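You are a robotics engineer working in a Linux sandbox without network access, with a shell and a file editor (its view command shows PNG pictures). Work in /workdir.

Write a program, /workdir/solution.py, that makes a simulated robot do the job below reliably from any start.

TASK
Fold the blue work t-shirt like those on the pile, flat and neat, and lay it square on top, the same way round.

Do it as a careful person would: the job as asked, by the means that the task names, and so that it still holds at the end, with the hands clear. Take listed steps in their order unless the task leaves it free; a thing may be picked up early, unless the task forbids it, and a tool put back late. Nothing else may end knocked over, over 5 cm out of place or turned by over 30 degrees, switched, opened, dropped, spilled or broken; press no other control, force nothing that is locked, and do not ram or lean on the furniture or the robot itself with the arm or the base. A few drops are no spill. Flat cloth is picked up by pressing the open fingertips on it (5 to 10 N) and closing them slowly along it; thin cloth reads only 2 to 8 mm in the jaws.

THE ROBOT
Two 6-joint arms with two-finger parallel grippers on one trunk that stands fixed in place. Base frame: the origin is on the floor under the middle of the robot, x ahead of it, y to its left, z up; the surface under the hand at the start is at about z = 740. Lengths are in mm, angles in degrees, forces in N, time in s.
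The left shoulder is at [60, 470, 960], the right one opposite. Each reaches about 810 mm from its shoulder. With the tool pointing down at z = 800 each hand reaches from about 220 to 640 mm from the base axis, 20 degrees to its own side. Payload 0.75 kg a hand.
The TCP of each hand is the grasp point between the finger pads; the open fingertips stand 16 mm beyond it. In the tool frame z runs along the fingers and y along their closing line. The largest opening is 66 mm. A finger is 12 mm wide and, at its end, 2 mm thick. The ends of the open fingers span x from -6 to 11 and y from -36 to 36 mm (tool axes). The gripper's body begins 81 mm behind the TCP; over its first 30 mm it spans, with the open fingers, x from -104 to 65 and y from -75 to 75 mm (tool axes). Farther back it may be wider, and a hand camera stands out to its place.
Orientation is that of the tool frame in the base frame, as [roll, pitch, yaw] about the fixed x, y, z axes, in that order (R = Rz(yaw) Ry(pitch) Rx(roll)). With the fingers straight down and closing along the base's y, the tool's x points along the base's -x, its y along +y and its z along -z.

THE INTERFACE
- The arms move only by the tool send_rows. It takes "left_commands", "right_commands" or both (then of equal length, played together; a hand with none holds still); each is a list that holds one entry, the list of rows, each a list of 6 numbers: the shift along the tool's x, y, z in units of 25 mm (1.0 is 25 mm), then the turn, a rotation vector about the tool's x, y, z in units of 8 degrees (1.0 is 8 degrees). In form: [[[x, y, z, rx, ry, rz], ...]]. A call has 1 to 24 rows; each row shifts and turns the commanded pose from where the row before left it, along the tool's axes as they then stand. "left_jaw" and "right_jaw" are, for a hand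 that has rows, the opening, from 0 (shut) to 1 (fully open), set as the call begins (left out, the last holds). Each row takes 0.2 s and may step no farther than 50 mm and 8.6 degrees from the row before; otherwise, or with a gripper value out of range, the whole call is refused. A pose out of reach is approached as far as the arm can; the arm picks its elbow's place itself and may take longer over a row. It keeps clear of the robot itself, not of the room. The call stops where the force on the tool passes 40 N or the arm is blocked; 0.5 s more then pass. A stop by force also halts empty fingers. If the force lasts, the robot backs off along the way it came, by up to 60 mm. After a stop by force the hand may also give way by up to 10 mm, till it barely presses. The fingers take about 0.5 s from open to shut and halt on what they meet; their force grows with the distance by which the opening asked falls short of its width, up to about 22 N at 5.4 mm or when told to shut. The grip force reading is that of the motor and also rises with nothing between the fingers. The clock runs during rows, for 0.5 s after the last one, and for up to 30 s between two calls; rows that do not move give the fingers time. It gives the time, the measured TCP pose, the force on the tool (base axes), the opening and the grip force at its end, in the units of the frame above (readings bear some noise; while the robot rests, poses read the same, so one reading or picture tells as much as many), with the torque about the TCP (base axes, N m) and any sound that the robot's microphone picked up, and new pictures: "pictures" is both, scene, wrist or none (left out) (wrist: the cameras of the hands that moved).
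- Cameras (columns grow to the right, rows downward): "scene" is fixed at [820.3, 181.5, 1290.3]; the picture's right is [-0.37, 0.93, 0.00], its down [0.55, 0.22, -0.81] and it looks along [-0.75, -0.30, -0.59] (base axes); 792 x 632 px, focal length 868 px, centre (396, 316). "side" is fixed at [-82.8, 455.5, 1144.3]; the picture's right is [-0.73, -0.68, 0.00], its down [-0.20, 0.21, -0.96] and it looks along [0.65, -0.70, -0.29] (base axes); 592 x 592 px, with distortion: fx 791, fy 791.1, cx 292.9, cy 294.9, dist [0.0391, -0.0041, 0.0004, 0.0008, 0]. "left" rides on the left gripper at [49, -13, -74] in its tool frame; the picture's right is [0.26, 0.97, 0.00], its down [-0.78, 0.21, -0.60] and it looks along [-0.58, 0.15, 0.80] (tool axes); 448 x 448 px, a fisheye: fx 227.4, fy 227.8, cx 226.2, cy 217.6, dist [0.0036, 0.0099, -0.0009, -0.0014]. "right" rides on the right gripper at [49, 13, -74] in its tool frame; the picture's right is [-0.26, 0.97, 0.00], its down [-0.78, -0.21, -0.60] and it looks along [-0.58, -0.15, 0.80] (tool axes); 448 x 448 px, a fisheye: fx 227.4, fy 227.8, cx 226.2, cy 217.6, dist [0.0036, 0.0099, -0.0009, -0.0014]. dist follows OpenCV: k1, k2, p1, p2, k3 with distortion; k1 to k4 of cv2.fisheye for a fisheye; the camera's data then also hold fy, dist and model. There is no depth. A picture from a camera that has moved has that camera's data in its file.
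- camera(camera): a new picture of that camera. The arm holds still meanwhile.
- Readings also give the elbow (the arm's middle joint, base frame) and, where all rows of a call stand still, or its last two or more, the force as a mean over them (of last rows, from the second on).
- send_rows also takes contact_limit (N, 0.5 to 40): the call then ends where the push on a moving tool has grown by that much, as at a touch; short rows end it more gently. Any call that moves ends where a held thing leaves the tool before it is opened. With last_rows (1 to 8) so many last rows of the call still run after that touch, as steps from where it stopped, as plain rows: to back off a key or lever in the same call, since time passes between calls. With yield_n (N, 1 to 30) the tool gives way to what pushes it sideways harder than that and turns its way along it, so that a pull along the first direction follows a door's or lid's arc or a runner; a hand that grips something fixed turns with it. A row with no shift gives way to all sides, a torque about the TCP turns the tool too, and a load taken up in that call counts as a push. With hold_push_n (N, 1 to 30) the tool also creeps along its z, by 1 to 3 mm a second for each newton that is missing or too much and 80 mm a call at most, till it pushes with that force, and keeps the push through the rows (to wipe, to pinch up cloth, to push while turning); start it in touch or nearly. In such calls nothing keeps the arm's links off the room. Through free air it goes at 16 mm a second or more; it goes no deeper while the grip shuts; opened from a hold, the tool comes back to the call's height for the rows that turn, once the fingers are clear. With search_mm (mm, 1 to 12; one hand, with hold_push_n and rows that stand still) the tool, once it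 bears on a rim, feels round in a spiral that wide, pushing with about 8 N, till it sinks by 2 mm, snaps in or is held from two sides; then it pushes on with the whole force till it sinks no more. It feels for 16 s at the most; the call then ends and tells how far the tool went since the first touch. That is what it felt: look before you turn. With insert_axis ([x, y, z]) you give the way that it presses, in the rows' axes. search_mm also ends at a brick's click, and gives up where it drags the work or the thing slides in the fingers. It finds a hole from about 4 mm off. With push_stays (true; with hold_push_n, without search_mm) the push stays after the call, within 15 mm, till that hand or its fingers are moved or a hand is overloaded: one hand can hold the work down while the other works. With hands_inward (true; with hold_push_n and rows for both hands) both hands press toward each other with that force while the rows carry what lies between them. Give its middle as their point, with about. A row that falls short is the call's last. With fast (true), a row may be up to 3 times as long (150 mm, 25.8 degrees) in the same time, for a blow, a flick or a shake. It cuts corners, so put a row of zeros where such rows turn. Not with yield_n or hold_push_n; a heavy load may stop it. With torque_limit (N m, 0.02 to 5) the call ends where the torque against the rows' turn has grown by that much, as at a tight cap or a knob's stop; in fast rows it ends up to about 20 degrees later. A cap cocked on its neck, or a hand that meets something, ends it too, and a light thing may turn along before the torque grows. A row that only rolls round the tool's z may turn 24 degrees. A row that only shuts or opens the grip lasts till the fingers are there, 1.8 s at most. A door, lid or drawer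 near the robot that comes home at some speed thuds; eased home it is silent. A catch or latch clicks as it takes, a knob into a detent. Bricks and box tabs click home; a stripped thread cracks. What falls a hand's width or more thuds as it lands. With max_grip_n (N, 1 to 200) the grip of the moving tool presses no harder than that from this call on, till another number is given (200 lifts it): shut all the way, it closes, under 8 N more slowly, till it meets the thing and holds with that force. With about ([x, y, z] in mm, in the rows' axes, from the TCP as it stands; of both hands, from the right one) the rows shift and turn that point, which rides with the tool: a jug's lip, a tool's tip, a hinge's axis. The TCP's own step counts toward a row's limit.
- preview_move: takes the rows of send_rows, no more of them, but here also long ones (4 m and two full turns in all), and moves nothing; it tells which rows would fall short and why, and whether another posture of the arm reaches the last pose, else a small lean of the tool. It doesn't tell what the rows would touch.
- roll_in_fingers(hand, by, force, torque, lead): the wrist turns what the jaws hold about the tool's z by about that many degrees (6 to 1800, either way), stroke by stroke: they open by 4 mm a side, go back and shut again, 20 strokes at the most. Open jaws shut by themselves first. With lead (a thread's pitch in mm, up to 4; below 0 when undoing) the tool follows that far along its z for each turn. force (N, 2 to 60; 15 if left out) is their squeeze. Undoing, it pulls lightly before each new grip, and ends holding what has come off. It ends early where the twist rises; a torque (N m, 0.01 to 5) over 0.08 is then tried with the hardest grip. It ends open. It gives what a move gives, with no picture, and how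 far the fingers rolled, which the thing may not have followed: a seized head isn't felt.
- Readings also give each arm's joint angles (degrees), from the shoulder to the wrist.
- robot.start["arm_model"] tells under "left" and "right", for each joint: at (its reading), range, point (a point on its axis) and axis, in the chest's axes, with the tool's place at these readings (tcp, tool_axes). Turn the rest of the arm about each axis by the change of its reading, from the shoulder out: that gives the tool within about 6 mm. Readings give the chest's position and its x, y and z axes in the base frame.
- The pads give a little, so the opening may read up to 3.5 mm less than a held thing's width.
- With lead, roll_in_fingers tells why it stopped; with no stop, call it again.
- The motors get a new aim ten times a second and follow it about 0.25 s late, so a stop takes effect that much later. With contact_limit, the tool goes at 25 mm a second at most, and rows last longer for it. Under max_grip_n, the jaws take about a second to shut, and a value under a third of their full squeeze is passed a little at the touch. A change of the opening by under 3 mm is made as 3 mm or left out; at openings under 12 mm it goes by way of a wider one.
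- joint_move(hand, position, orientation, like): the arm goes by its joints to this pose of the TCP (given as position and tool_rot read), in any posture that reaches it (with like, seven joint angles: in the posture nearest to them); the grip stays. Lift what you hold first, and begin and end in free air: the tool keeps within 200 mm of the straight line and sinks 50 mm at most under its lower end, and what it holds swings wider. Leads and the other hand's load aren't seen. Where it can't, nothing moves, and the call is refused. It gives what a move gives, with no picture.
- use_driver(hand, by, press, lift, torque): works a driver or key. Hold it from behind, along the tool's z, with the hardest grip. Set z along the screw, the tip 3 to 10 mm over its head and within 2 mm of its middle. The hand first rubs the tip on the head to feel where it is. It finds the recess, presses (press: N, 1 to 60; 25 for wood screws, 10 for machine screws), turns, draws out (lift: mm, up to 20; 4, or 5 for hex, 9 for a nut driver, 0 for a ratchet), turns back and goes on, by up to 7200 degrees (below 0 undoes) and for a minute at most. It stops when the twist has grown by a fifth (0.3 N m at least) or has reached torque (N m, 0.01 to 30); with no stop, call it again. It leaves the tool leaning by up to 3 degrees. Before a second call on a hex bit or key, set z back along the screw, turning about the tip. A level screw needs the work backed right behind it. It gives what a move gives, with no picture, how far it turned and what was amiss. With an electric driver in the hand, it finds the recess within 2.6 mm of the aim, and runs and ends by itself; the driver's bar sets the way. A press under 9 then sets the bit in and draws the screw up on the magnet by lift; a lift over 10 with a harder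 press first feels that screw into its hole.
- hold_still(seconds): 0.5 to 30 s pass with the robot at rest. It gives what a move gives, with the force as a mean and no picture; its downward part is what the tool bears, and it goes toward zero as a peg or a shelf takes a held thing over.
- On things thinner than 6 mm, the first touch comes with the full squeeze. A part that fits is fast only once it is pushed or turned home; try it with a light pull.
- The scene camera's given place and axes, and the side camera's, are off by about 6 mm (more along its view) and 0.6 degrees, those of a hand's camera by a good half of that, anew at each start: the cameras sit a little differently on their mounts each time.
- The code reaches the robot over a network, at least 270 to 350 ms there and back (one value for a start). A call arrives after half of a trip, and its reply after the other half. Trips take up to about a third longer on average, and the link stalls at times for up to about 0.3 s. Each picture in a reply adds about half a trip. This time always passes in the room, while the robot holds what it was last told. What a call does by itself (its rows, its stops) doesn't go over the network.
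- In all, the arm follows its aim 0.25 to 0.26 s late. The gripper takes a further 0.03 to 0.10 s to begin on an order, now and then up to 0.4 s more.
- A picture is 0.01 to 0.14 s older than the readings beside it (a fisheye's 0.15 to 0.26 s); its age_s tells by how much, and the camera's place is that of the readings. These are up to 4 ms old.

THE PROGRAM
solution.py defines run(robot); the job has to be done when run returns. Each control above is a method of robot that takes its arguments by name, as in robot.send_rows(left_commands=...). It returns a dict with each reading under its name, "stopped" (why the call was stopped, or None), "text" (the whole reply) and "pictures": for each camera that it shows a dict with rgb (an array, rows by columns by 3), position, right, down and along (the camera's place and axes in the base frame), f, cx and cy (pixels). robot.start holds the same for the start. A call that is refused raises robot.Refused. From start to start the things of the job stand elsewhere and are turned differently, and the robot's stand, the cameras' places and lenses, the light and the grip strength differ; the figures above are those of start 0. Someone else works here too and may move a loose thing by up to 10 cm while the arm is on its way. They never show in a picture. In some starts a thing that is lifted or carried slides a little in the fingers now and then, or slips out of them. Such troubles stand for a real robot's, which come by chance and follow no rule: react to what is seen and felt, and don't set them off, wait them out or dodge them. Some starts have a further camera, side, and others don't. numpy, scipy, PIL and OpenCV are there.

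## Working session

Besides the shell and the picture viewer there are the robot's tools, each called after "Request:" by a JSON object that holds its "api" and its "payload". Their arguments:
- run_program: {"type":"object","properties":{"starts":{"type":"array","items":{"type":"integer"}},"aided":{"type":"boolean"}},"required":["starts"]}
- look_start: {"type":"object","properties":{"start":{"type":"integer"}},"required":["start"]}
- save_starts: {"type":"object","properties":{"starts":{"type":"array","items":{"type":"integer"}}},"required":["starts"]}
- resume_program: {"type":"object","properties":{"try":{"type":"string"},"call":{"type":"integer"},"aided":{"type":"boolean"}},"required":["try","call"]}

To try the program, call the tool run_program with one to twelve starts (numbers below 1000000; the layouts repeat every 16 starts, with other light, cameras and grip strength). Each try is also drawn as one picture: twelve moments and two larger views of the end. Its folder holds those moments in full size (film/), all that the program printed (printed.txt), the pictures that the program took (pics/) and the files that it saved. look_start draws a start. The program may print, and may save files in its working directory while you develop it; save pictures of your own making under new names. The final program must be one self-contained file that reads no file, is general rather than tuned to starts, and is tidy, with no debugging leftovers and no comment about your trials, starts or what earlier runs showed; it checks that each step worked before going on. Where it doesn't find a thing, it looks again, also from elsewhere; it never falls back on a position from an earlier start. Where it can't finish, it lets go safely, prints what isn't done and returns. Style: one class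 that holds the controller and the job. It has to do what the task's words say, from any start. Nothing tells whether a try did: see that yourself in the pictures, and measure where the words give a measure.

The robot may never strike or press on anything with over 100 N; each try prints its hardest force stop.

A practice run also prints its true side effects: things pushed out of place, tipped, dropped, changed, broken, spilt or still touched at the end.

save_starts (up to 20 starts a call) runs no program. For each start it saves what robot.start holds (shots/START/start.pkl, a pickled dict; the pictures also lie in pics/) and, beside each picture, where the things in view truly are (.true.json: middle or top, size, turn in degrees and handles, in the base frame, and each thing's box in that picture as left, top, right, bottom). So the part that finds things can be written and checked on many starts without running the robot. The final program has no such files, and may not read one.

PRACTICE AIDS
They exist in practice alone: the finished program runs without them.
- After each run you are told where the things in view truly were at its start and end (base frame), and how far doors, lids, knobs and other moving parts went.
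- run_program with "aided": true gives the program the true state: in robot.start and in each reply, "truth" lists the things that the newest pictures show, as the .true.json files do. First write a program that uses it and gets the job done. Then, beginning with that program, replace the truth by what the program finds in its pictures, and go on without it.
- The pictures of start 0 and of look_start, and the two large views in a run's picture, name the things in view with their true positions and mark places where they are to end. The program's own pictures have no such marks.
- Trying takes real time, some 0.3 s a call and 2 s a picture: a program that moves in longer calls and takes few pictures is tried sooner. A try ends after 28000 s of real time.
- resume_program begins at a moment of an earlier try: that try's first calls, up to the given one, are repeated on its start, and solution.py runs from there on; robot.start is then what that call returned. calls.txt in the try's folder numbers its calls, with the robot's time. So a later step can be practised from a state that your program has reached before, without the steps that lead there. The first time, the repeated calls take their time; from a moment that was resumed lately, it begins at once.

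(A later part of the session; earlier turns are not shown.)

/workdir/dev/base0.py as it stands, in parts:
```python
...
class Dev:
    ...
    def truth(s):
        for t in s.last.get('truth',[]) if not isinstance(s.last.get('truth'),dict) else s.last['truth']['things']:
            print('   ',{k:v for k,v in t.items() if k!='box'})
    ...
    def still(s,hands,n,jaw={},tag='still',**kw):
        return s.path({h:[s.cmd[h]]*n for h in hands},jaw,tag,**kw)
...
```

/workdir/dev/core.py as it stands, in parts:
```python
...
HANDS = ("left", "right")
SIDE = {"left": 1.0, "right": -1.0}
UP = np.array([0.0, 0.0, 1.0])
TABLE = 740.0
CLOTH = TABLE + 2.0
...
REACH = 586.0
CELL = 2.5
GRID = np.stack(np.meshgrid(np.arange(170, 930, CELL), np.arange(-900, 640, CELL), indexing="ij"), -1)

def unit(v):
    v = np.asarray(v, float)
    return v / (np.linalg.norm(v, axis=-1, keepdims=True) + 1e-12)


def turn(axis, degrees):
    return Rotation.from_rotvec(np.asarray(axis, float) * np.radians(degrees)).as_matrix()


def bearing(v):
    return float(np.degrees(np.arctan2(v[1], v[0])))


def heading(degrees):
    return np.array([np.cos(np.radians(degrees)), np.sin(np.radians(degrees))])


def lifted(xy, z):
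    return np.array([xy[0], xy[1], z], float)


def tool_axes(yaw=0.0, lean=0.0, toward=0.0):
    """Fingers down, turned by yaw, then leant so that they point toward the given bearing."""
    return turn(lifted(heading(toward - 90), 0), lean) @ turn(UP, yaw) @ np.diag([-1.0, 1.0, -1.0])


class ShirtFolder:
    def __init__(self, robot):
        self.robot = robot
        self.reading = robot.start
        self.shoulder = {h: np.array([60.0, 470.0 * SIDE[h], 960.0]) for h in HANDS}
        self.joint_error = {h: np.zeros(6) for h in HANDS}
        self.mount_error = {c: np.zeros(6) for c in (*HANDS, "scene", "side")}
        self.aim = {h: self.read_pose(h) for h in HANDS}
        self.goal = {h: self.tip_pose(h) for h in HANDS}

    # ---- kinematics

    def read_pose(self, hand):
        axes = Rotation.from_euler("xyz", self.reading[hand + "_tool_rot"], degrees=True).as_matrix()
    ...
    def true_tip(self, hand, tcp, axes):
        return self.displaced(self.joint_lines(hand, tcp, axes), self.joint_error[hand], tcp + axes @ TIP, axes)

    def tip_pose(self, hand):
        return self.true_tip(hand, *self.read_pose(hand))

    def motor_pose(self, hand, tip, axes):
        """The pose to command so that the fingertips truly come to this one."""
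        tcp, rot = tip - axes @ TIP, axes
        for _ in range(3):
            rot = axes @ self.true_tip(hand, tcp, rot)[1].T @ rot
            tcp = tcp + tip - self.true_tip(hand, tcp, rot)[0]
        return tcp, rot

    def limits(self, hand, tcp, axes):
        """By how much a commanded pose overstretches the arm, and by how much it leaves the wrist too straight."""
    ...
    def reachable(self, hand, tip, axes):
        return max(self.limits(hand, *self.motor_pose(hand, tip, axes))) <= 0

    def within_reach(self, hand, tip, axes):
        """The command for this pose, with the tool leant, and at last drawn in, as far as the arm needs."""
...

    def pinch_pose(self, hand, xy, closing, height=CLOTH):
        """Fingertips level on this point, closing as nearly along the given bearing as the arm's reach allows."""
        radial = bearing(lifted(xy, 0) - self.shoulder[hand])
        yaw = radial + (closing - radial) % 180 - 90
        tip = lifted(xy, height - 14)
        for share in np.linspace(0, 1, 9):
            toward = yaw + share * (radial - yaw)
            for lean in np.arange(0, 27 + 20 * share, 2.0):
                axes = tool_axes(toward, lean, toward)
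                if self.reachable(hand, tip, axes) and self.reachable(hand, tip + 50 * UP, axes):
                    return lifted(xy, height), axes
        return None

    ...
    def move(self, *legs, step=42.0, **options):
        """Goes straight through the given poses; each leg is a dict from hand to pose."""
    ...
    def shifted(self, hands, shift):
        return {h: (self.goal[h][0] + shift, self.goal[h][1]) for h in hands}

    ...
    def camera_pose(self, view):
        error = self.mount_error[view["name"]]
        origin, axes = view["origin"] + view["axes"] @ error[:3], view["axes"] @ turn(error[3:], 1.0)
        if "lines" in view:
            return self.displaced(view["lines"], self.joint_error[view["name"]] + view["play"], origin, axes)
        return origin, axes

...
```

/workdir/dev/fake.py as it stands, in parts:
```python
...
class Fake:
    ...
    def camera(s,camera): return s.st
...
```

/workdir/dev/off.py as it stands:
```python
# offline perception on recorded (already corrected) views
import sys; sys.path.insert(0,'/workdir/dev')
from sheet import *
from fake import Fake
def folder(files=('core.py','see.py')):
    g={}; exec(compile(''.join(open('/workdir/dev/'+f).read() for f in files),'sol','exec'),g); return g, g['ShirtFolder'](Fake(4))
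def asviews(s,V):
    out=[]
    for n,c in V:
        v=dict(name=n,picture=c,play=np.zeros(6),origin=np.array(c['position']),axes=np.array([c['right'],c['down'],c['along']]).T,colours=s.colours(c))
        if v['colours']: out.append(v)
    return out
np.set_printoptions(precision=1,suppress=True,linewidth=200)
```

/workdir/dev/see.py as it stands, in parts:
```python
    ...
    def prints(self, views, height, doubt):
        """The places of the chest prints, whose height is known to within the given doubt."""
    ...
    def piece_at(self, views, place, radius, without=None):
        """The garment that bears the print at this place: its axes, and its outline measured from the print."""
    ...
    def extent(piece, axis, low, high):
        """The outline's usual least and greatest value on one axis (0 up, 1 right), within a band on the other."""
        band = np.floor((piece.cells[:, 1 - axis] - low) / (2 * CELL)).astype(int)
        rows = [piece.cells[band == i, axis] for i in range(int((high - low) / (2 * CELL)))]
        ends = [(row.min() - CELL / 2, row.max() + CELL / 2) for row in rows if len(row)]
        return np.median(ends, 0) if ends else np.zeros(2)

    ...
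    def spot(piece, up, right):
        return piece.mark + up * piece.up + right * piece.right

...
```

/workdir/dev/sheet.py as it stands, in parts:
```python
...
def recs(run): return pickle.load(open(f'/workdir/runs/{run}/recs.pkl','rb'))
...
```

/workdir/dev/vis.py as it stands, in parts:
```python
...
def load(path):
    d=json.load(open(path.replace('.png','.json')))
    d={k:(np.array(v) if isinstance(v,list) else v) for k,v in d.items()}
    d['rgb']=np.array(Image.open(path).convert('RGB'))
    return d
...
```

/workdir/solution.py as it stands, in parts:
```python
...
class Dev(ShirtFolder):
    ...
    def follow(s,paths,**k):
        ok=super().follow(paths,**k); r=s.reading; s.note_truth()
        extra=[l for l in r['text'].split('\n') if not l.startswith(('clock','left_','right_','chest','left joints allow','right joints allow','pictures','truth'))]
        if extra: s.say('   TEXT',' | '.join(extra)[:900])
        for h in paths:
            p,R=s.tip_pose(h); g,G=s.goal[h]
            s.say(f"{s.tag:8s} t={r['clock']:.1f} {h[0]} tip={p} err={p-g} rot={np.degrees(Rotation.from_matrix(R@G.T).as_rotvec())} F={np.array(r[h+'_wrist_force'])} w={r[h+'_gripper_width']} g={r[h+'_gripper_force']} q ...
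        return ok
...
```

```bash
cd /workdir; cat > dev/job.py <<'E'
    # ---- looking

    def eye_pose(self, hand, xy, yaw):
        """A pose whose camera has a clear view of the table around this point."""
        out = bearing(lifted(xy, 0) - self.shoulder[hand])
        for lean in range(0, 60, 2):
            axes = tool_axes(yaw, lean, out)
            tip = lifted(xy, CLOTH) - 390 * axes[:, 2]
            if self.reachable(hand, tip, axes):
                break
        return tip, axes

    def look(self, poses):
        self.move(poses, hold=2, jaw=1.0, pictures="wrist")
        return self.views()

    def look_down(self, places, yaws=(0, 65)):
        if self.goal[next(iter(places))][1][1, 1] < 0.8:
            yaws = yaws[::-1]
        return [view for yaw in yaws for view in self.look(
            {hand: self.eye_pose(hand, xy, -SIDE[hand] * yaw) for hand, xy in places.items()})]

    def find(self, name, places, near, height, doubt=3, radius=265, without=None, views=()):
        """Measures the garment whose print is near the given point, looking from elsewhere until it shows."""
        views = list(views)
        for shift, yaws in (((0, 0), (0, 65)), ((-60, 90), (30, -25)), ((60, -90), (50, -10))):
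            if places:
                views += self.look_down({hand: np.add(xy, shift) for hand, xy in places.items()}, yaws)
            marks = [p for p in self.prints(views, height, doubt) if np.linalg.norm(p[:2] - near) < 220]
            if marks:
                piece = self.piece_at(views, min(marks, key=lambda p: np.linalg.norm(p[:2] - near)), radius, without)
                if piece:
                    piece.views = views
                    return piece
        raise Unfinished(f"I can't make out the {name}")

    def find_open(self, shirt, shift):
        """Measures the shirt while it is at its full length."""
        middle = shirt.middle + shift
        places = {hand: middle + SIDE[hand] * 215 * shirt.up for hand in HANDS}
        return self.find("shirt", places, shirt.mark + shift, CLOTH + 4, radius=620, without=self.pile)

    def find_folded(self, name, middle, height, **options):
        hand = "left" if middle[1] > 0 else "right"
        return self.find(name, {hand: middle}, middle, height, **options)

    def survey(self):
        """Finds the shirt and the pile, and learns the arms' and cameras' errors from the pictures."""
        views = self.views()
        for x, y, z, yaw, lean in ((380, 230, 1090, 0, -8), (500, 200, 980, 45, 10), (380, 250, 920, 75, 0),
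                                   (560, 230, 920, -10, 15), (440, 450, 1110, 0, 0)):
            views += self.look({h: (np.array([x, SIDE[h] * y - 30, z]), tool_axes(-SIDE[h] * yaw, lean)) for h in HANDS})
        for x, y in ((400, 330), (560, 560), (330, 620), (None, None)):
            marks = sorted(self.prints(views, TABLE + 20, 10), key=lambda p: abs(p[1]))
            if len(marks) >= 2:
                break
            if x is None:
                raise Unfinished("I can't find both the shirt and the pile")
            views += self.look_down({hand: (x, SIDE[hand] * y) for hand in HANDS})
        shirt, pile = marks[0][:2], marks[1][:2]
        way, apart = unit(shirt - pile), np.linalg.norm(shirt - pile)
        self.calibrate(views, lambda xy: np.abs((xy - pile) @ way - (apart + 460) / 2) < (apart + 140) / 2)
        self.pile = self.find_folded("pile", pile, TABLE + 30, doubt=20, views=views)
        return self.find("shirt", None, shirt, CLOTH, radius=620, without=self.pile, views=views)

    # ---- handling cloth

    def pinch(self, spots, closing, surface=CLOTH, still=None, opening=1.0, lean=0):
        """Presses the open fingertips on the cloth and closes them; the side toward `still` is not drawn in."""
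        poses = {hand: self.pinch_pose(hand, xy, closing, surface, lean) for hand, xy in spots.items()}
        if any(pose is None for pose in poses.values()):
            raise Unfinished("the shirt lies out of reach")
        rim = {hand: 8.5 * abs(axes[2, 0]) for hand, (_, axes) in poses.items()}
        hands, drift = list(poses), {hand: 0.0 for hand in poses}

        def over(height):
            return {h: (poses[h][0] + UP * (self.level[h] + rim[h] + height) - drift[h], poses[h][1]) for h in hands}

        self.move(over(80), jaw=opening)
        for push in (8, 10, 12):
            self.move(over(26), jaw=opening)
            drift = {h: (self.tip_pose(h)[0] - self.goal[h][0]) * [1, 1, 0] for h in poses}
            self.move(over(-4), step=14)
            for _ in range(3):
                lack = {h: np.clip((push - self.reading[h + "_wrist_force"][2]) / 1.2, 0, 5) for h in hands}
                if max(lack.values()) < 1.2:
                    break
                self.move({h: (self.goal[h][0] - UP * lack[h], self.goal[h][1]) for h in hands})
            if surface == CLOTH:
                self.level.update({h: np.clip(self.tip_pose(h)[0][2] - rim[h] - CLOTH, -8, 8) for h in hands})
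            toward = {h: lifted(still[h], 0) if still else np.zeros(3) for h in hands}
            slide = {h: toward[h] * abs(toward[h] @ poses[h][1][:, 1]) * 33 * opening for h in hands}
            if max(np.linalg.norm(s) for s in slide.values()) > 8:
                for share in (2 / 3, 1 / 3, 0):
                    self.move({h: (self.goal[h][0] + slide[h] / 3, self.goal[h][1]) for h in hands},
                              step=6, jaw=opening * share, max_grip_n=GRIP)
                self.move(self.shifted(hands, 0), jaw=0, max_grip_n=GRIP)
            else:
                self.move(self.shifted(hands, -0.3 * UP), step=0.05, jaw=0, max_grip_n=GRIP)
            for hand in hands:
                self.goal[hand] = lifted(self.goal[hand][0] + drift[hand], surface), self.goal[hand][1]
            hands = [hand for hand in hands if not self.holds(hand)]
            if not hands:
                return
            self.move(over(25))
        raise Unfinished("the fingers don't catch the cloth")

    def holds(self, hand):
        return 1.3 < self.reading[hand + "_gripper_width"] < 25

    def carry(self, legs, step):
        if not self.move(*legs, step=step) or not all(self.holds(hand) for hand in HANDS):
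            raise Unfinished("the cloth slipped or the arms were stopped: " + str(self.reading["stopped"]))

    def release(self, away, opening=0.3):
        away = lifted(away, 0)
        self.move(self.shifted(HANDS, 0.2 * UP), step=0.1, jaw=opening)
        self.move(self.shifted(HANDS, 25 * away + 10 * UP), self.shifted(HANDS, 40 * away + 70 * UP), step=25)

    def sweep(self, way, legs, stretch=0.0, step=28):
        """Carries the pinched cloth through (distance along the way, height) points, held taut by the stretch."""
        grips = dict(self.goal)
        apart = unit(grips["left"][0] - grips["right"][0])[:2] * stretch
        self.carry([{h: (lifted(tip[:2] + far * way + SIDE[h] * apart, CLOTH + self.level[h] + high), axes)
                     for h, (tip, axes) in grips.items()} for far, high in legs], step)

    def hang_and_lay(self, angle, edge, laid_angle, surface, halves):
        """Lifts the shirt by its cross fold and lays it down, collar on top, with the hands ending at the edge."""
        grips = dict(self.goal)
        middle = (grips["left"][0] + grips["right"][0]) / 2
        span = np.linalg.norm(grips["left"][0] - grips["right"][0]) + self.V["taut"]
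        collar, hem = halves

        def held(xy, facing, z, lean):
            return {h: (lifted(xy + SIDE[h] * span / 2 * heading(facing + 90), z + self.level[h]),
                        tool_axes(0, lean, facing - SIDE[h] * 90) @ tool_axes().T @ turn(UP, facing - angle) @ axes)
                    for h, (_, axes) in grips.items()}

        way, top = heading(laid_angle), surface + collar + 12
        far = next((d for d in np.arange(collar - self.V["short"], 200, -5) if all(
            self.attains(h, *pose) for h, pose in held(edge + d * way, laid_angle, top, 10).items())), 200)
        start = edge + far * way
        rise = (start - middle[:2]) * [1, 0]
        self.carry([held(middle[:2] + 0.1 * rise, angle, middle[2] + 60, 10),
                    held(middle[:2] + 0.6 * rise, angle, top - 30, 10), held(start, laid_angle, top, 10)], 30)
        self.note("hung", far=far)
        self.carry([held(start - 8 * way, laid_angle, surface + hem - 10, 10),
                    held(edge + 30 * way, laid_angle, surface + 34, 0),
                    held(edge, laid_angle, surface + self.V["end"], 0)], 24)
        self.note("laid")
        self.release(self.V["away"] * way, self.V["open"])

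    # ---- the steps of the job

    def spread(self, shirt):
        """Draws the far side outward, which pulls the ridges flat."""
        hem_corner = self.extent(shirt, 1, shirt.low + 10, shirt.low + 70)[1]
        self.pinch({"left": self.spot(shirt, shirt.high - 105, shirt.sides[1] - 42),
                    "right": self.spot(shirt, shirt.low + 30, hem_corner - 35)}, shirt.angle - 90)
        self.sweep(shirt.right, ((10, 35), (105, 30)), step=25)
        self.release((0, 0), opening=0.6)
        return self.find_open(shirt, 50 * shirt.right)

    def fold_near_side(self, shirt):
        """Lifts the near fold line and draws it toward the robot, so that the near side falls under."""
        line = -self.pile.width / 2 + self.V["near"]
        spots = {"left": self.spot(shirt, shirt.high - 60, line), "right": self.spot(shirt, shirt.low + 25, line)}
        self.pinch(spots, shirt.angle - 90)
        end = FRONT - (spots["left"][0] + spots["right"][0]) / 2
        self.sweep(shirt.right, ((30, 70), (end + 235, 225), (end + 30, 30), (end, 14)), stretch=9)
        self.release(-0.3 * shirt.right)
        return self.find_open(shirt, (end + 30) * shirt.right)

    def fold_far_side(self, shirt):
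        """The same from the other side, at the pile's width from the first fold."""
        spots = {}
        for hand, at, band in (("left", shirt.high - 60, shirt.high - 170), ("right", shirt.low + 25, shirt.low + 30)):
            spots[hand] = self.spot(shirt, at, self.extent(shirt, 1, band, band + 90)[0] + self.pile.width)
        self.pinch(spots, shirt.angle - 90, still={hand: -shirt.right for hand in HANDS})
        end = np.mean([(spots[h] - self.goal[h][0][:2]) @ shirt.right for h in HANDS]) - 30
        self.sweep(shirt.right, ((end - 30, 60), (end - 150, 205), (end - 15, 45), (end + self.V["drag"], 16)), 10, 27)
        self.release(0.6 * shirt.right)
        return self.find_open(shirt, -50 * shirt.right)

    def fold_across(self, strip):
        """Folds the hem half under and sets the shirt down on the left, turned like the pile."""
        line = self.pile.low - self.V["fold"]
        near, far = self.extent(strip, 1, line - 40, line + 40)
        self.halves = strip.high - line - 20, line - strip.low - 20
        self.pinch({"left": self.spot(strip, line, near + 25), "right": self.spot(strip, line, far - 25)},
                   strip.angle, still={"left": strip.right, "right": -strip.right}, lean=10)
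        edge = np.array([FRONT + 5, PARK])
        self.hang_and_lay(strip.angle, edge, 0, CLOTH + 4, self.halves)
        return self.find_folded("folded shirt", edge + [160, 0], TABLE + 16)

    def push_pile(self, pile, middle, angle):
        """Pushes the pile by its long side toward this place, as far as one arm can."""
        way = middle - pile.middle
        inward = pile.right * np.sign(way @ pile.right)
        along = np.clip(-pile.width / 2 * (way @ pile.up) / abs(way @ inward), -75, 75)
        touch = along * pile.up - inward * (pile.width / 2 + self.V["touch"])
        axes = tool_axes(bearing(inward), self.V["plean"], bearing(inward))

        def pose(hand, share, back=0.0, height=0.0):
            spin = turn(UP, share * np.clip(angle - pile.angle, -0.03 * np.linalg.norm(way), 0.03 * np.linalg.norm(way)))
            tip = lifted(pile.middle + share * way, TABLE + 9 + self.level[hand] + height)
            return tip + spin @ lifted(touch - back * inward, 0), spin @ axes

        def strain(hand, share, back=0.0):
            return self.limits(hand, *self.motor_pose(hand, *pose(hand, share, back)))[0]

        hand = min(HANDS, key=lambda h: max(strain(h, 0, 28), strain(h, min(1, 80 / np.linalg.norm(way)))))
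        share = max(s for s in np.linspace(0, 1, 41) if s == 0 or strain(hand, s) < 25)
        other = HANDS[hand == "left"]
        self.move({hand: pose(hand, 0, 28, 110), other: self.rest_pose(other)}, jaw=1.0)
        self.move({hand: pose(hand, 0, 28)}, step=30)
        self.move({hand: pose(hand, 0)}, {hand: pose(hand, share)}, step=self.V["pstep"], hold=1)
        self.move({hand: pose(hand, share, 30, 5)}, {hand: pose(hand, share, 45, 110)}, step=30)
        self.note("pushed", hand=hand, share=share, along=along)
        return pile.middle + share * way

    def rest_pose(self, hand):
        return np.array([380.0, 380.0 * SIDE[hand], 1080.0]), tool_axes()

    def slide_pile(self, pile, middle, angle, slack, without=None):
        for _ in range(4):
            if np.all(np.abs(middle - pile.middle) < slack):
                break
            expected = self.push_pile(pile, middle, angle)
            pile = self.find_folded("pile", expected, pile.top, without=without)
        return pile

    def stack(self, shirt, pile):
        """Takes the folded shirt by its fold and lays it on the pile."""
        near, far = self.extent(shirt, 1, shirt.low + 20, shirt.low + 100)
        spots = {}
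        for hand, at in (("left", near + 27), ("right", far - 27)):
            spots[hand] = self.spot(shirt, self.extent(shirt, 0, at - 10, at + 25)[0] + self.V["inset"], at)
        self.pinch(spots, shirt.angle, shirt.top - 12, opening=self.V["opening"], lean=12)
        edge = self.spot(pile, pile.low + self.V["edge"], pile.sides.mean())
        self.hang_and_lay(shirt.angle, edge, pile.angle, pile.top + 4, self.halves)
        return self.find_folded("stacked shirt", pile.middle, pile.top + 16, doubt=6)

    def work(self):
        shirt = self.survey()
        shirt = self.spread(shirt)
        shirt = self.fold_near_side(shirt)
        shirt = self.fold_far_side(shirt)
        shirt = self.fold_across(shirt)
        self.finish(shirt)

    def finish(self, shirt):
        home = self.find_folded("pile", self.pile.middle, self.pile.top)
        bench = np.array([FRONT - 20 + home.length / 2, shirt.middle[1] - home.width - 35])
        pile = self.slide_pile(home, bench, 0, (35, 25), shirt)
        shirt = self.find_folded("folded shirt", shirt.middle, shirt.top, without=pile)
        stack = self.stack(shirt, pile)
        self.slide_pile(stack, home.middle + stack.middle - pile.middle, home.angle + stack.angle - pile.angle, (25, 20))
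        self.move({hand: self.rest_pose(hand) for hand in HANDS})
E
python3 - <<'E'
p='/workdir/dev/core.py'; s=open(p).read()
s=s.replace('''CELL = 2.5
''','''GRIP = 25.0
FRONT = 262.0
PARK = 205.0
CELL = 2.5
''')
s=s.replace('''class ShirtFolder:
''','''class Unfinished(Exception):
    """A step of the job can't be done."""


class ShirtFolder:
''')
s=s.replace('''        self.goal = {h: self.tip_pose(h) for h in HANDS}

    # ---- kinematics''','''        self.goal = {h: self.tip_pose(h) for h in HANDS}
        self.level = {h: 0.0 for h in HANDS}
        self.pile = self.halves = None

    # ---- kinematics''')
s=s.replace('''    def pinch_pose(self, hand, xy, closing, height=CLOTH):''','''    def attains(self, hand, tip, axes):
        return np.linalg.norm(self.true_tip(hand, *self.within_reach(hand, tip, axes))[0] - tip) < 6

    def pinch_pose(self, hand, xy, closing, height, least_lean):''').replace("np.arange(0, 27 + 20 * share, 2.0)","np.arange(least_lean, 27 + 20 * share, 2.0)")
open(p,'w').write(s)
E
cat > dev/devx.py <<'E'

import pickle, time, traceback
np.set_printoptions(precision=1, suppress=True, linewidth=190)
LAYOUT={(392, 142, 976): 0, (282, 63, 1076): 1, (272, 99, 1072): 2, (332, 117, 991): 3, (380, 174, 985): 4, (287, 29, 1045): 5, (286, 34, 1048): 6, (344, 77, 1038): 7, (349, 229, 1038): 8, (330, 126, 1036): 9, (318, 154, 1026): 10, (340, 91, 975): 11, (325, 138, 1028): 12, (326, 262, 1072): 13, (332, 120, 1018): 14, (336, 105, 1024): 15}
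class Counted:
    def __init__(s,r): s.r=r; s.n=0; s.start=r.start; s.Refused=r.Refused
    def __getattr__(s,k):
        f=getattr(s.r,k)
        def g(**a): s.n+=1; return f(**a)
        return g
class Dev(ShirtFolder):
    def __init__(s,robot):
        s.logf=open('log.txt','w'); s.recs=[]; s.truth={}; s.snaps=True
        super().__init__(Counted(robot))
        p=np.array(robot.start['left_position']); s.lay=LAYOUT[min(LAYOUT,key=lambda k:np.linalg.norm(p-k))]
        s.note_truth()
    def say(s,*a): print(*a,file=s.logf,flush=True)
    def note_truth(s):
        T=s.reading.get('truth') or []; T=T['things'] if isinstance(T,dict) else T
        for t in T: s.truth['shirt' if 'work' in t['name'] else 'upper' if t['centre'][2]>760 else 'lower']={k:t[k] for k in t if k not in ('name','box')}|dict(t=s.reading['clock'])
    def stack_names(s): return '/'.join([f.name for f in traceback.extract_stack() if f.name in STEPS][-2:])
    def follow(s,paths,**k):
        ok=super().follow(paths,**k); r=s.reading; s.note_truth()
        extra=[l for l in r['text'].split('\n') if not l.startswith(('clock','left_','right_','chest','left joints allow','right joints allow','pictures','truth'))]
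        if any(extra): s.say('   TEXT',' | '.join(extra)[:900])
        for h in paths:
            p,R=s.tip_pose(h); g,G=s.goal[h]
            s.say(f"{s.stack_names():24s} #{s.robot.n} t={r['clock']:.1f} {h[0]} tip={p} err={p-g} lean={np.degrees(np.arccos(-R[2,2])):.0f} F={np.array(r[h+'_wrist_force'])} w={r[h+'_gripper_width']} g={r[h+'_gripper_force']} q={np.array(r[h+'_joint angles']).round()[[1,3,4,5,6]]} {r['stopped'] or ''}")
        return ok
    def keep(s,tag,views,piece=None):
        out=[]
        for v in views:
            o,A=s.camera_pose(v); c=dict(v['picture']); c.update(position=o,right=A[:,0],down=A[:,1],along=A[:,2]); out.append((v['name'],c))
        s.recs.append((tag,out,dict(s.truth,piece=piece and s.plain(piece)))); pickle.dump(s.recs,open('recs.pkl','wb'))
    @staticmethod
    def plain(p): return {k:np.round(v,2).tolist() for k,v in vars(p).items() if k not in ('cells','views')}
    def state(s,tag,**pieces):
        s.say('STATE',tag,repr(dict(call=s.robot.n,t=s.reading['clock'],joint_error={k:v.round(3).tolist() for k,v in s.joint_error.items()},mount_error={k:v.round(3).tolist() for k,v in s.mount_error.items()},level={h:float(v) for h,v in s.level.items()},halves=s.halves and [float(x) for x in s.halves],pile=s.pile and s.plain(s.pile),lay=s.lay,aim={h:(s.aim[h][0].round(2).tolist(),s.aim[h][1].round(6).tolist()) for h in HANDS},pieces={k:s.plain(p) for k,p in pieces.items()})))
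    def restore(s,S):
        mk=lambda d: SimpleNamespace(**{k:np.array(v) if isinstance(v,list) else v for k,v in d.items()})
        for k in ('joint_error','mount_error'): setattr(s,k,{h:np.array(v) for h,v in S[k].items()})
        s.level=S['level']; s.halves=S['halves']; s.pile=mk(S['pile']); s.lay=S['lay']; s.robot.n=S['call']
        s.aim={h:(np.array(p),Rotation.from_matrix(R).as_matrix()) for h,(p,R) in S['aim'].items()}; s.goal={h:s.true_tip(h,*s.aim[h]) for h in HANDS}
        return {k:mk(v) for k,v in S['pieces'].items()}
    def find(s,name,*a,**k):
        t=time.process_time(); p=super().find(name,*a,**k); tag=s.stack_names()+':'+name
        s.say(f"FOUND {tag} mark={p.mark} top={p.top:.1f} ang={p.angle:.1f} low={p.low:.0f} high={p.high:.0f} sides={p.sides} L={p.length:.0f} W={p.width:.0f} mid={p.middle} cpu={time.process_time()-t:.1f}")
        for k,v in s.truth.items(): s.say('TRUTH',k,v)
        s.keep(tag,p.views[-4:] if a[0] else p.views,p); s.state(tag,last=p); return p
    def calibrate(s,*a):
        r=super().calibrate(*a); s.say('cal',r,s.joint_error); return r
    def note(s,tag,**k):
        s.say('NOTE',tag,k)
        if s.snaps:
            for c in ('scene','side'):
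                if c in s.robot.start['pictures'] or c=='scene':
                    r=s.robot.camera(camera=c); s.reading=r; s.note_truth(); s.recs.append(('snap '+s.stack_names()+' '+tag,[(c,r['pictures'][c])],None))
            for k,v in s.truth.items(): s.say('TRUTH',k,v)
STEPS=('survey','spread','fold_near_side','fold_far_side','fold_across','push_pile','slide_pile','stack','finish','pinch','release','sweep','hang_and_lay','look')
BASE=dict(taut=4,short=20,end=16,away=-.3,open=.3,near=0,drag=8,fold=12,touch=6,plean=18,pstep=16,inset=22,opening=1.,edge=15)
E
cat > dev/e6.py <<'E'
def run(robot):
    d=Dev(robot); d.V=dict(BASE); d.snaps=False
    shirt=d.survey(); home=d.pile
    oy=shirt.middle[1]
    # arms' clearance for the cross fold
    for yf in (oy-45,):
        P={"left":(275,yf),"right":(507,yf)}
        for lean in (10,):
            poses={h:d.pinch_pose(h,P[h],90,CLOTH+40,lean) for h in HANDS}
            d.say('try',yf,lean,d.move({h:(p+UP*80,R) for h,(p,R) in poses.items()},poses), d.move(d.shifted(['right'],np.array([-20,0,0]))))
    d.move({h:d.rest_pose(h) for h in HANDS})
    bench=np.array([max(FRONT-20+home.length/2,home.middle[0]-90),home.middle[1]+260])
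    e=d.push_pile(home,bench,0); d.say('wanted',bench,e)
    pile=d.find_folded('pile',e,home.top)
    pile.width=home.width; pile.middle=d.spot(pile,(home.low+home.high)/2,home.sides.mean())
    e=d.push_pile(pile,home.middle,home.angle); d.say('wanted',home.middle,e)
    pile=d.find_folded('pile',e,home.top)
E
cat > dev/build.sh <<'E'
cd /workdir; cat dev/core.py dev/see.py dev/job.py dev/devx.py dev/$1.py > solution.py
E
sed -i 's/^def folder(files=(.*)):/def folder(files=("core.py","see.py","job.py")):/' dev/off.py; tail -c 200 dev/core.py; echo; echo "" >> dev/core.py; sh dev/build.sh e6; cat dev/vis.py
```

```text
ush)):
                array[i] += change
        self.goal = {h: self.true_tip(h, *self.aim[h]) for h in HANDS}
        gaps = np.concatenate(gaps)
        return len(gaps), np.median(np.abs(gaps))


import numpy as np, cv2, json, pickle, os, glob
from PIL import Image
def load(path):
    d=json.load(open(path.replace('.png','.json')))
    d={k:(np.array(v) if isinstance(v,list) else v) for k,v in d.items()}
    d['rgb']=np.array(Image.open(path).convert('RGB'))
    return d
def project(c,P):
    P=np.asarray(P,float); d=P-c['position']
    x=d@c['right']; y=d@c['down']; z=d@c['along']
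    fy=c.get('fy',c['f'])
    if c.get('model')=='fisheye':
        r=np.hypot(x,y)+1e-9; th=np.arctan2(r,z); k=c['dist']
        td=th*(1+k[0]*th**2+k[1]*th**4+k[2]*th**6+k[3]*th**8)
        u=c['cx']+c['f']*td*x/r; v=c['cy']+fy*td*y/r; ok=th<1.15
    else:
        ok=z>1; z=np.where(ok,z,1); a=x/z; b=y/z
        if 'dist' in c and c['dist'] is not None:
            k1,k2,p1,p2,k3=c['dist']; r2=a*a+b*b; s=1+k1*r2+k2*r2**2+k3*r2**3
            ok=ok&(r2<1)
            a,b=a*s+2*p1*a*b+p2*(r2+2*a*a), b*s+p1*(r2+2*b*b)+2*p2*a*b
        u=c['cx']+c['f']*a; v=c['cy']+fy*b
    return u,v,ok
X0,X1,Y0,Y1=100,950,-900,700
def ortho(c,z=742,res=1.5,grid=True,box=None):
    x0,x1,y0,y1=box or (X0,X1,Y0,Y1)
    xs=np.arange(x1,x0,-res); ys=np.arange(y1,y0,-res)
    P=np.stack([*np.meshgrid(xs,ys,indexing='ij'),np.full((len(xs),len(ys)),z)],-1)
    u,v,ok=project(c,P)
    im=cv2.remap(c['rgb'],np.where(ok,u,-9).astype('f4'),np.where(ok,v,-9).astype('f4'),cv2.INTER_CUBIC)
    if grid:
        o=im.copy()
        for x in range(-1000,1500,100):
            r=int((x1-x)/res); cv2.line(o,(0,r),(len(ys),r),(255,0,0),1); cv2.putText(im,str(x),(2,r-2),0,.4,(255,60,0),1);cv2.putText(o,str(x),(2,r-2),0,.4,(255,60,0),1)
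        for y in range(-1000,1500,100):
            q=int((y1-y)/res); cv2.line(o,(q,0),(q,len(xs)),(255,0,0),1); cv2.putText(im,str(y),(q+2,12),0,.4,(255,60,0),1);cv2.putText(o,str(y),(q+2,12),0,.4,(255,60,0),1)
        im=cv2.addWeighted(im,.7,o,.3,0)
    return im
def save(p,im): Image.fromarray(im).save(p,quality=90)
```

```bash
cd /workdir; cat > dev/fake.py <<'E'
# kinematics-only stand-in with drawn pictures, to catch coding errors and poses out of reach
import sys,pickle,json,os,numpy as np,cv2
from scipy.spatial.transform import Rotation as Rot
PILE={0:(441,-531,-89),1:(465,-625,-88),2:(450,-526,-87),4:(513,-540,-90),5:(516,-625,-90),6:(456,-632,-91),12:(551,-494,-88),13:(440,-437,-90),10:(433,-478,-89)}
def hd(a): return np.array([np.cos(np.radians(a)),np.sin(np.radians(a))])
class Fake:
    class Refused(Exception): pass
    def __init__(s,n):
        s.start=pickle.load(open(f'/workdir/shots/{n}/start.pkl','rb')); oy=json.load(open(f'/workdir/shots/{n}/pics/000_right.true.json'))['things'][0]['centre'][1]
        s.st=dict(s.start); s.P={h:(np.array(s.st[h+'_position']),Rot.from_euler('xyz',s.st[h+'_tool_rot'],degrees=True).as_matrix()) for h in ('left','right')}; s.n=0
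        s.rel={h:(s.P[h][1].T@(np.array(c['position'])-s.P[h][0]),s.P[h][1].T@np.array([c['right'],c['down'],c['along']]).T,c) for h,c in s.start['pictures'].items() if h in s.P}
        x,y,a=PILE.get(n,(480,oy-540,-89))
        s.shirt=dict(mark=np.array([447,oy+115.]),a=90,low=-480,sides=(-205,185),z=742); s.pile=dict(mark=np.array([x-25.,y]),a=a+90,low=-155,sides=(-143,143),z=774)
        s.start=dict(s.start,pictures={h:s.draw(h) for h in s.P}); s.st=dict(s.start)
    def draw(s,h):
        t,A,c=s.rel[h]; p,R=s.P[h]; o=p+R@t; A=R@A
        v,u=np.indices((448,448)); a=(u-c['cx'])/c['f']; b=(v-c['cy'])/c['fy']; r=np.hypot(a,b)+1e-9; th=r
        for _ in range(3): th=r/np.polyval([*c['dist'][::-1],1],th**2)
        d=np.dstack([np.sin(th)*a/r,np.sin(th)*b/r,np.cos(th)])@A.T; im=np.zeros((448,448,3),'u1')+np.uint8([205,190,172])
        for q in sorted((s.shirt,s.pile),key=lambda q:q['z']):
            xy=o[:2]+d[...,:2]*((q['z']-o[2])/np.minimum(d[...,2],-1e-3))[...,None]-q['mark']; U=xy@hd(q['a']); W=xy@hd(q['a']-90)
            im[(U>q['low'])&(U<207-np.abs(np.abs(W)-70)*.3)&(W>q['sides'][0])&(W<q['sides'][1])]=(90,125,170)
            im[(U>-27)&(np.abs(W)<(54-U)*.58)]=(235,210,95)
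        return dict(c,rgb=im,position=o.tolist(),right=A[:,0].tolist(),down=A[:,1].tolist(),along=A[:,2].tolist())
    def send_rows(s,**k):
        s.st=dict(s.st,pictures={}); s.n+=1
        for h in s.P:
            if h+'_commands' not in k: continue
            p,R=s.P[h]; rows=k[h+'_commands'][0]; assert 1<=len(rows)<=24
            for r in rows:
                assert np.linalg.norm(r[:3])<=2 and np.linalg.norm(r[3:])*8<=8.6,r
                p=p+R@r[:3]*25; R=R@Rot.from_rotvec(np.radians(r[3:])*8).as_matrix()
            s.P[h]=p,R; s.st[h+'_position']=p.tolist(); s.st[h+'_tool_rot']=Rot.from_matrix(R).as_euler('xyz',degrees=True).tolist(); s.st[h+'_wrist_force']=[0,0,8]
            if h+'_jaw' in k: s.st[h+'_gripper_width']=max(3,66*k[h+'_jaw'])
            if k.get('pictures'): s.st['pictures'][h]=s.draw(h)
        s.st['text']=''; s.st['clock']+=len(rows)*.2+.85
        return s.st
    def camera(s,camera): return dict(s.st,pictures={camera:None})
def hook(C,f):
    def wrap(name,fn):
        old=getattr(C,name)
        def new(s,*a,**k):
            r=old(s,*a,**k); fn(s,r,*a,**k); return r
        setattr(C,name,new)
    n=[0]
    def swept(s,r,*a,**k):
        x,sides=[(518,(-242,195)),(392,(-146,240)),(398,(-150,137))][min(2,n[0])]; n[0]+=1; f.shirt['mark'][0]=x; f.shirt['sides']=sides
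    def laid(s,r,angle,edge,a,surface,*x,**k): f.shirt.update(mark=edge+150*hd(a),a=a,low=-163,z=surface+10)
    def pushed(s,r,pile,*a,**k):
        for q in (f.shirt,f.pile):
            if np.linalg.norm(q['mark']-pile.mark)<60: q['mark']=q['mark']+r-pile.middle
    wrap('sweep',swept); wrap('hang_and_lay',laid); wrap('push_pile',pushed)
if __name__=='__main__':
    src=open('/workdir/solution.py').read(); os.makedirs('/workdir/tmp/f',exist_ok=True); os.chdir('/workdir/tmp/f')
    for n in sys.argv[1:]:
        g={}; exec(compile(src,'solution.py','exec'),g); f=Fake(int(n)); hook(g['ShirtFolder'],f); g['run'](f); print('calls',f.n,'clock',round(f.st['clock']))
E
cat > dev/e7.py <<'E'
def run(robot):
    d=Dev(robot); d.V=dict(BASE)
    d.work()
E
sh dev/build.sh e7; time python3 dev/fake.py 13 && grep -v -e STATE -e TRUTH tmp/f/log.txt | cut -c1-150 | sed 's/F=.*//' | awk '/fold_across|finish|stack|slide|NOTE|FOUND|cal/'
```

```text
Traceback (most recent call last):
  File "/workdir/dev/fake.py", line 56, in <module>
    g={}; exec(compile(src,'solution.py','exec'),g); f=Fake(int(n)); hook(g['ShirtFolder'],f); g['run'](f); print('calls',f.n,'clock',round(f.st['clock']))
                                                                                               ~~~~~~~~^^^
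  File "solution.py", line 800, in run
    d.work()
    ~~~~~~^^
  File "solution.py", line 728, in work
    self.finish(shirt)
    ~~~~~~~~~~~^^^^^^^
  File "solution.py", line 735, in finish
    stack = self.stack(shirt, pile)
  File "solution.py", line 717, in stack
    self.pinch(spots, shirt.angle, shirt.top - 12, opening=self.V["opening"], lean=12)
    ~~~~~~~~~~^^^^^^^^^^^^^^^^^^^^^^^^^^^^^^^^^^^^^^^^^^^^^^^^^^^^^^^^^^^^^^^^^^^^^^^^
  File "solution.py", line 550, in pinch
    raise Unfinished("the shirt lies out of reach")
Unfinished: the shirt lies out of reach

real	0m10.700s
user	0m10.833s
sys	0m0.617s
```

```bash
cd /workdir; grep -v -e STATE -e TRUTH tmp/f/log.txt | sed 's/F=.*//; s/err=\[[^]]*\]//' | cut -c1-170 | awk '/fold_across|finish|stack|slide|NOTE|FOUND|cal|hang/' | grep -v pinch
```

```text
cal (17454, np.float64(0.397952052738189)) {'left': array([-0.,  0., -0.,  0.,  0., -0.]), 'right': array([ 0., -0.,  0., -0., -0.,  0.])}
FOUND survey:pile mark=[ 414.9 -436.9] top=774.0 ang=-0.8 low=-156 high=211 sides=[-143.2  144.3] L=367 W=288 mid=[ 442.3 -437.8] cpu=1.0
FOUND survey:shirt mark=[446.8 220.9] top=742.0 ang=89.6 low=-480 high=206 sides=[-204.5  185.6] L=685 W=390 mid=[436.4  84. ] cpu=0.6
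FOUND spread:shirt mark=[517.4 220.9] top=743.9 ang=89.6 low=-480 high=204 sides=[-240.   195.3] L=684 W=435 mid=[494.   83.4] cpu=0.9
FOUND fold_near_side:shirt mark=[391.6 220.8] top=743.8 ang=89.6 low=-480 high=206 sides=[-144.2  240.8] L=685 W=385 mid=[438.9  83.5] cpu=0.8
FOUND fold_far_side:shirt mark=[397.6 220.7] top=743.9 ang=90.0 low=-479 high=206 sides=[-148.8  136.2] L=686 W=285 mid=[391.2  84.1] cpu=0.7
fold_across/hang_and_lay #46 t=103.3 l tip=[ 551.5  316.  1104.5]  lean=23 
fold_across/hang_and_lay #46 t=103.3 r tip=[ 548.8   91.  1103.8]  lean=82 
NOTE hung {'far': np.float64(284.5074786338751)}
fold_across/hang_and_lay #48 t=108.3 l tip=[267. 316. 754.]  lean=10 
fold_across/hang_and_lay #48 t=108.3 r tip=[267.   93.9 754. ]  lean=27 
NOTE laid {}
hang_and_lay/release     #50 t=109.8 l tip=[267.  316.  754.2]  lean=10 
hang_and_lay/release     #50 t=109.8 r tip=[267.   93.9 754.2]  lean=27 
hang_and_lay/release     #51 t=111.5 l tip=[255.  316.  824.2]  lean=10 
hang_and_lay/release     #51 t=111.5 r tip=[255.   93.9 824.2]  lean=26 
fold_across/look         #52 t=114.5 l tip=[ 416.   213.  1131.8]  lean=2 
fold_across/look         #53 t=117.5 l tip=[ 416.   213.  1131.8]  lean=2 
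FOUND fold_across:folded shirt mark=[416.8 205. ] top=756.0 ang=0.6 low=-166 high=211 sides=[-151.2  138.8] L=376 W=290 mid=[439.3 211.5] cpu=0.4
finish/look              #54 t=122.8 r tip=[ 442.3 -437.8 1132. ]  lean=0 
finish/look              #55 t=125.8 r tip=[ 442.3 -437.8 1132. ]  lean=0 
FOUND finish:pile mark=[ 415.  -436.8] top=774.0 ang=0.6 low=-159 high=210 sides=[-145.5  145. ] L=369 W=291 mid=[ 440.8 -436.3] cpu=0.4
slide_pile/push_pile     #56 t=129.1 r tip=[ 447.6 -615.5  851. ]  lean=18 
slide_pile/push_pile     #56 t=129.1 l tip=[ 380.  380. 1080.]  lean=0 
slide_pile/push_pile     #57 t=130.8 r tip=[ 447.6 -615.5  741. ]  lean=18 
slide_pile/push_pile     #58 t=136.4 r tip=[ 431.4 -265.3  741. ]  lean=18 
slide_pile/push_pile     #59 t=138.5 r tip=[ 431.4 -310.3  851. ]  lean=18 
NOTE pushed {'hand': 'right', 'share': np.float64(1.0), 'along': np.float64(4.941399694505288)}
slide_pile/look          #61 t=141.3 r tip=[ 387.5 -151.9 1128.2]  lean=8 
slide_pile/look          #62 t=144.4 r tip=[ 387.5 -151.9 1128.2]  lean=8 
FOUND finish/slide_pile:pile mark=[ 400.5 -114.8] top=774.0 ang=-0.0 low=-157 high=212 sides=[-146.  144.] L=368 W=290 mid=[ 427.9 -113.7] cpu=0.4
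finish/look              #63 t=146.4 l tip=[ 416.8  226.8 1131.1]  lean=4 
finish/look              #64 t=149.5 l tip=[ 416.8  226.8 1131.1]  lean=4 
FOUND finish:folded shirt mark=[416.7 205. ] top=756.0 ang=0.4 low=-165 high=211 sides=[-151.3  138.7] L=376 W=290 mid=[439.3 211.4] cpu=0.4
```

```bash
cd /workdir; python3 - <<'E'
p='/workdir/dev/core.py'; s=open(p).read()
s=s.replace("for lean in np.arange(least_lean, 27 + 20 * share, 2.0):","for lean in (*np.arange(least_lean, 27 + 20 * share, 2.0), *np.arange(least_lean - 2, -1, -2.0)):")
s=s.replace('''        return np.linalg.norm(self.true_tip(hand, *self.within_reach(hand, tip, axes))[0] - tip) < 6
''','''        place, leant = self.true_tip(hand, *self.within_reach(hand, tip, axes))
        return np.linalg.norm(place - tip) < 6 and -leant[2, 2] > np.cos(np.radians(76))
''')
open(p,'w').write(s)
p='/workdir/dev/job.py'; s=open(p).read()
s=s.replace('opening=self.V["opening"], lean=12)','opening=self.V["opening"], lean=20)')
open(p,'w').write(s)
E
sh dev/build.sh e7; for n in 13 5; do python3 dev/fake.py $n;  grep -v -e STATE -e TRUTH tmp/f/log.txt | sed 's/F=.*//; s/err=\[[^]]*\]//' | cut -c1-170 | awk '/stack|slide|NOTE|hang/' | grep -v -e look -e release | awk '!/pinch/ || NR%6<2'; done
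```

```text
calls 85 clock 215
fold_across/hang_and_lay #46 t=103.3 l tip=[ 526.5  316.  1104.5]  lean=20 
fold_across/hang_and_lay #46 t=103.3 r tip=[ 526.4   94.  1104.5]  lean=76 
NOTE hung {'far': np.float64(259.5074786338751)}
fold_across/hang_and_lay #48 t=108.1 l tip=[267. 316. 754.]  lean=10 
fold_across/hang_and_lay #48 t=108.1 r tip=[267.   93.9 754. ]  lean=27 
NOTE laid {}
slide_pile/push_pile     #56 t=128.9 r tip=[ 447.6 -615.5  851. ]  lean=18 
slide_pile/push_pile     #56 t=128.9 l tip=[ 380.  380. 1080.]  lean=0 
slide_pile/push_pile     #57 t=130.6 r tip=[ 447.6 -615.5  741. ]  lean=18 
slide_pile/push_pile     #58 t=136.2 r tip=[ 431.4 -265.3  741. ]  lean=18 
slide_pile/push_pile     #59 t=138.3 r tip=[ 431.4 -310.3  851. ]  lean=18 
NOTE pushed {'hand': 'right', 'share': np.float64(1.0), 'along': np.float64(4.941399693050378)}
FOUND finish/slide_pile:pile mark=[ 400.5 -114.8] top=774.0 ang=-0.0 low=-157 high=212 sides=[-146.  144.] L=368 W=290 mid=[ 427.9 -113.8] cpu=0.4
stack/pinch              #67 t=155.2 l tip=[273.2 329.  733.4]  lean=10 
stack/pinch              #67 t=155.2 r tip=[273.2  92.9 734.9]  lean=20 
stack/hang_and_lay       #70 t=164.4 l tip=[ 593.3    6.2 1136.4]  lean=66 
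stack/hang_and_lay       #70 t=164.4 r tip=[ 593.2 -233.8 1136.5]  lean=44 
NOTE hung {'far': np.float64(334.5074786338751)}
stack/hang_and_lay       #72 t=169.8 l tip=[258.7   6.3 786. ]  lean=10 
stack/hang_and_lay       #72 t=169.8 r tip=[ 258.7 -233.8  786. ]  lean=20 
NOTE laid {}
FOUND finish/stack:stacked shirt mark=[ 408.3 -113.8] top=789.8 ang=0.8 low=-165 high=212 sides=[-152.6  142.5] L=376 W=295 mid=[ 431.8 -108.5] cpu=0.4
slide_pile/push_pile     #78 t=180.9 l tip=[425.5  73.  851. ]  lean=18 
slide_pile/push_pile     #78 t=180.9 r tip=[ 380. -380. 1080.]  lean=0 
slide_pile/push_pile     #79 t=182.5 l tip=[425.5  73.  741. ]  lean=18 
slide_pile/push_pile     #80 t=185.6 l tip=[429.8 -67.9 741. ]  lean=22 
slide_pile/push_pile     #81 t=187.6 l tip=[429.  -22.9 851. ]  lean=18 
NOTE pushed {'hand': 'left', 'share': np.float64(0.35000000000000003), 'along': np.float64(-3.8509055646220065)}
FOUND finish/slide_pile:pile mark=[ 413.  -226.5] top=789.7 ang=0.8 low=-164 high=210 sides=[-152.7  142.3] L=374 W=295 mid=[ 435.8 -220.9] cpu=0.4
slide_pile/push_pile     #85 t=197.6 r tip=[429.  -39.5 851. ]  lean=12 
slide_pile/push_pile     #85 t=197.6 l tip=[ 380.  380. 1080.]  lean=0 
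slide_pile/push_pile     #86 t=199.2 r tip=[429.  -39.5 741. ]  lean=13 
slide_pile/push_pile     #87 t=203.5 r tip=[ 436.8 -277.6  741. ]  lean=18 
slide_pile/push_pile     #88 t=205.5 r tip=[ 435.7 -232.6  851. ]  lean=18 
NOTE pushed {'hand': 'right', 'share': np.float64(1.0), 'along': np.float64(-4.225891012148564)}
FOUND finish/slide_pile:pile mark=[ 422.  -436.6] top=789.7 ang=0.8 low=-166 high=211 sides=[-152.9  142.2] L=376 W=295 mid=[ 444.3 -431. ] cpu=0.4
calls 87 clock 225
fold_across/hang_and_lay #46 t=104.3 l tip=[ 571.8  317.2 1104.8]  lean=46 
fold_across/hang_and_lay #46 t=104.3 r tip=[ 571.7   92.9 1104.7]  lean=75 
NOTE hung {'far': np.float64(304.77488997921176)}
fold_across/hang_and_lay #48 t=109.5 l tip=[267.  317.1 754. ]  lean=34 
fold_across/hang_and_lay #48 t=109.5 r tip=[267.   92.8 754. ]  lean=5 
NOTE laid {}
slide_pile/push_pile     #56 t=131.1 r tip=[ 544.1 -805.9  851. ]  lean=15 
slide_pile/push_pile     #56 t=131.1 l tip=[ 380.  380. 1080.]  lean=0 
slide_pile/push_pile     #57 t=132.8 r tip=[ 544.1 -805.9  741. ]  lean=15 
slide_pile/push_pile     #59 t=141.7 r tip=[ 455.  -267.9  741. ]  lean=18 
slide_pile/push_pile     #60 t=143.7 r tip=[ 455.  -312.9  851. ]  lean=18 
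NOTE pushed {'hand': 'right', 'share': np.float64(1.0), 'along': np.float64(28.40292385597341)}
FOUND finish/slide_pile:pile mark=[ 399.2 -115.6] top=774.6 ang=0.8 low=-157 high=211 sides=[-146.8  144.8] L=368 W=292 mid=[ 426.4 -114.2] cpu=0.4
stack/pinch              #68 t=160.7 l tip=[273.4 329.7 733.8]  lean=12 
stack/pinch              #68 t=160.7 r tip=[273.3  93.6 734.9]  lean=20 
stack/hang_and_lay       #71 t=169.8 l tip=[ 590.3    8.2 1137.4]  lean=66 
stack/hang_and_lay       #71 t=169.8 r tip=[ 593.6 -232.  1137.3]  lean=44 
NOTE hung {'far': np.float64(334.77488997921176)}
stack/hang_and_lay       #73 t=175.3 l tip=[255.6   3.4 786.6]  lean=12 
stack/hang_and_lay       #73 t=175.3 r tip=[ 259.  -236.6  786.6]  lean=20 
NOTE laid {}
FOUND finish/stack:stacked shirt mark=[ 407. -115.] top=790.4 ang=0.6 low=-164 high=211 sides=[-153.   141.3] L=375 W=294 mid=[ 430.3 -108.9] cpu=0.3
slide_pile/push_pile     #79 t=186.3 l tip=[403.5  72.  851. ]  lean=18 
slide_pile/push_pile     #79 t=186.3 r tip=[ 380. -380. 1080.]  lean=0 
slide_pile/push_pile     #80 t=188.0 l tip=[403.5  72.  741. ]  lean=18 
slide_pile/push_pile     #81 t=191.0 l tip=[425.4 -70.8 741. ]  lean=22 
slide_pile/push_pile     #82 t=193.1 l tip=[425.3 -25.9 851. ]  lean=18 
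NOTE pushed {'hand': 'left', 'share': np.float64(0.225), 'along': np.float64(-24.855933247444657)}
FOUND finish/slide_pile:pile mark=[ 427.7 -229.9] top=790.4 ang=0.6 low=-165 high=211 sides=[-152.5  141.4] L=376 W=294 mid=[ 450.7 -224.1] cpu=0.3
slide_pile/push_pile     #86 t=203.0 r tip=[423.9 -43.5 851. ]  lean=12 
slide_pile/push_pile     #86 t=203.0 l tip=[ 380.  380. 1080.]  lean=0 
slide_pile/push_pile     #87 t=204.7 r tip=[423.9 -43.5 741. ]  lean=14 
slide_pile/push_pile     #89 t=212.2 r tip=[ 499.9 -466.8  741. ]  lean=18 
slide_pile/push_pile     #90 t=214.2 r tip=[ 500.7 -421.8  851. ]  lean=18 
NOTE pushed {'hand': 'right', 'share': np.float64(1.0), 'along': np.float64(-24.915672184838648)}
FOUND finish/slide_pile:pile mark=[ 498.7 -625.6] top=790.4 ang=1.0 low=-164 high=212 sides=[-152.1  140.7] L=376 W=293 mid=[ 522.4 -619.5] cpu=0.4
```

```bash
cd /workdir; python3 - <<'E'
p='/workdir/dev/job.py'; s=open(p).read()
old=s[s.index("        def held(xy, facing, z, lean):"):s.index("        way, top = heading(laid_angle)")]
new='''        def held(xy, facing, z, lean):
            return {h: (lifted(xy + SIDE[h] * span / 2 * heading(facing + 90), z + self.level[h]),
                        tool_axes(bearing(axes[:, 1]) - 90 + facing - angle, lean, facing - SIDE[h] * 90))
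                    for h, (_, axes) in grips.items()}

'''
s=s.replace(old,new); open(p,'w').write(s)
E
sh dev/build.sh e7; for n in 13; do python3 dev/fake.py $n;  grep -v -e STATE -e TRUTH tmp/f/log.txt | sed 's/F=.*//; s/err=\[[^]]*\]//' | cut -c1-170 | awk '/NOTE|hang/' | grep -v -e look -e release; done; sh dev/build.sh e6; python3 dev/fake.py 5 12
```

```text
calls 85 clock 214
fold_across/hang_and_lay #46 t=102.7 l tip=[ 566.5  316.  1104.5]  lean=19 
fold_across/hang_and_lay #46 t=102.7 r tip=[ 566.5   93.9 1104.5]  lean=76 
NOTE hung {'far': np.float64(299.5074786338751)}
fold_across/hang_and_lay #48 t=107.7 l tip=[267. 316. 754.]  lean=0 
fold_across/hang_and_lay #48 t=107.7 r tip=[267.   93.9 754. ]  lean=4 
NOTE laid {}
NOTE pushed {'hand': 'right', 'share': np.float64(1.0), 'along': np.float64(4.911910841592632)}
stack/hang_and_lay       #70 t=163.4 l tip=[ 593.3    6.2 1136.4]  lean=63 
stack/hang_and_lay       #70 t=163.4 r tip=[ 593.2 -233.8 1136.5]  lean=35 
NOTE hung {'far': np.float64(334.5074786338751)}
stack/hang_and_lay       #72 t=168.8 l tip=[258.7   6.3 786. ]  lean=0 
stack/hang_and_lay       #72 t=168.8 r tip=[ 258.7 -233.8  786. ]  lean=0 
NOTE laid {}
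NOTE pushed {'hand': 'left', 'share': np.float64(0.35000000000000003), 'along': np.float64(-3.841922845572256)}
NOTE pushed {'hand': 'right', 'share': np.float64(1.0), 'along': np.float64(-4.212098192172512)}
calls 22 clock 67
calls 22 clock 65
```

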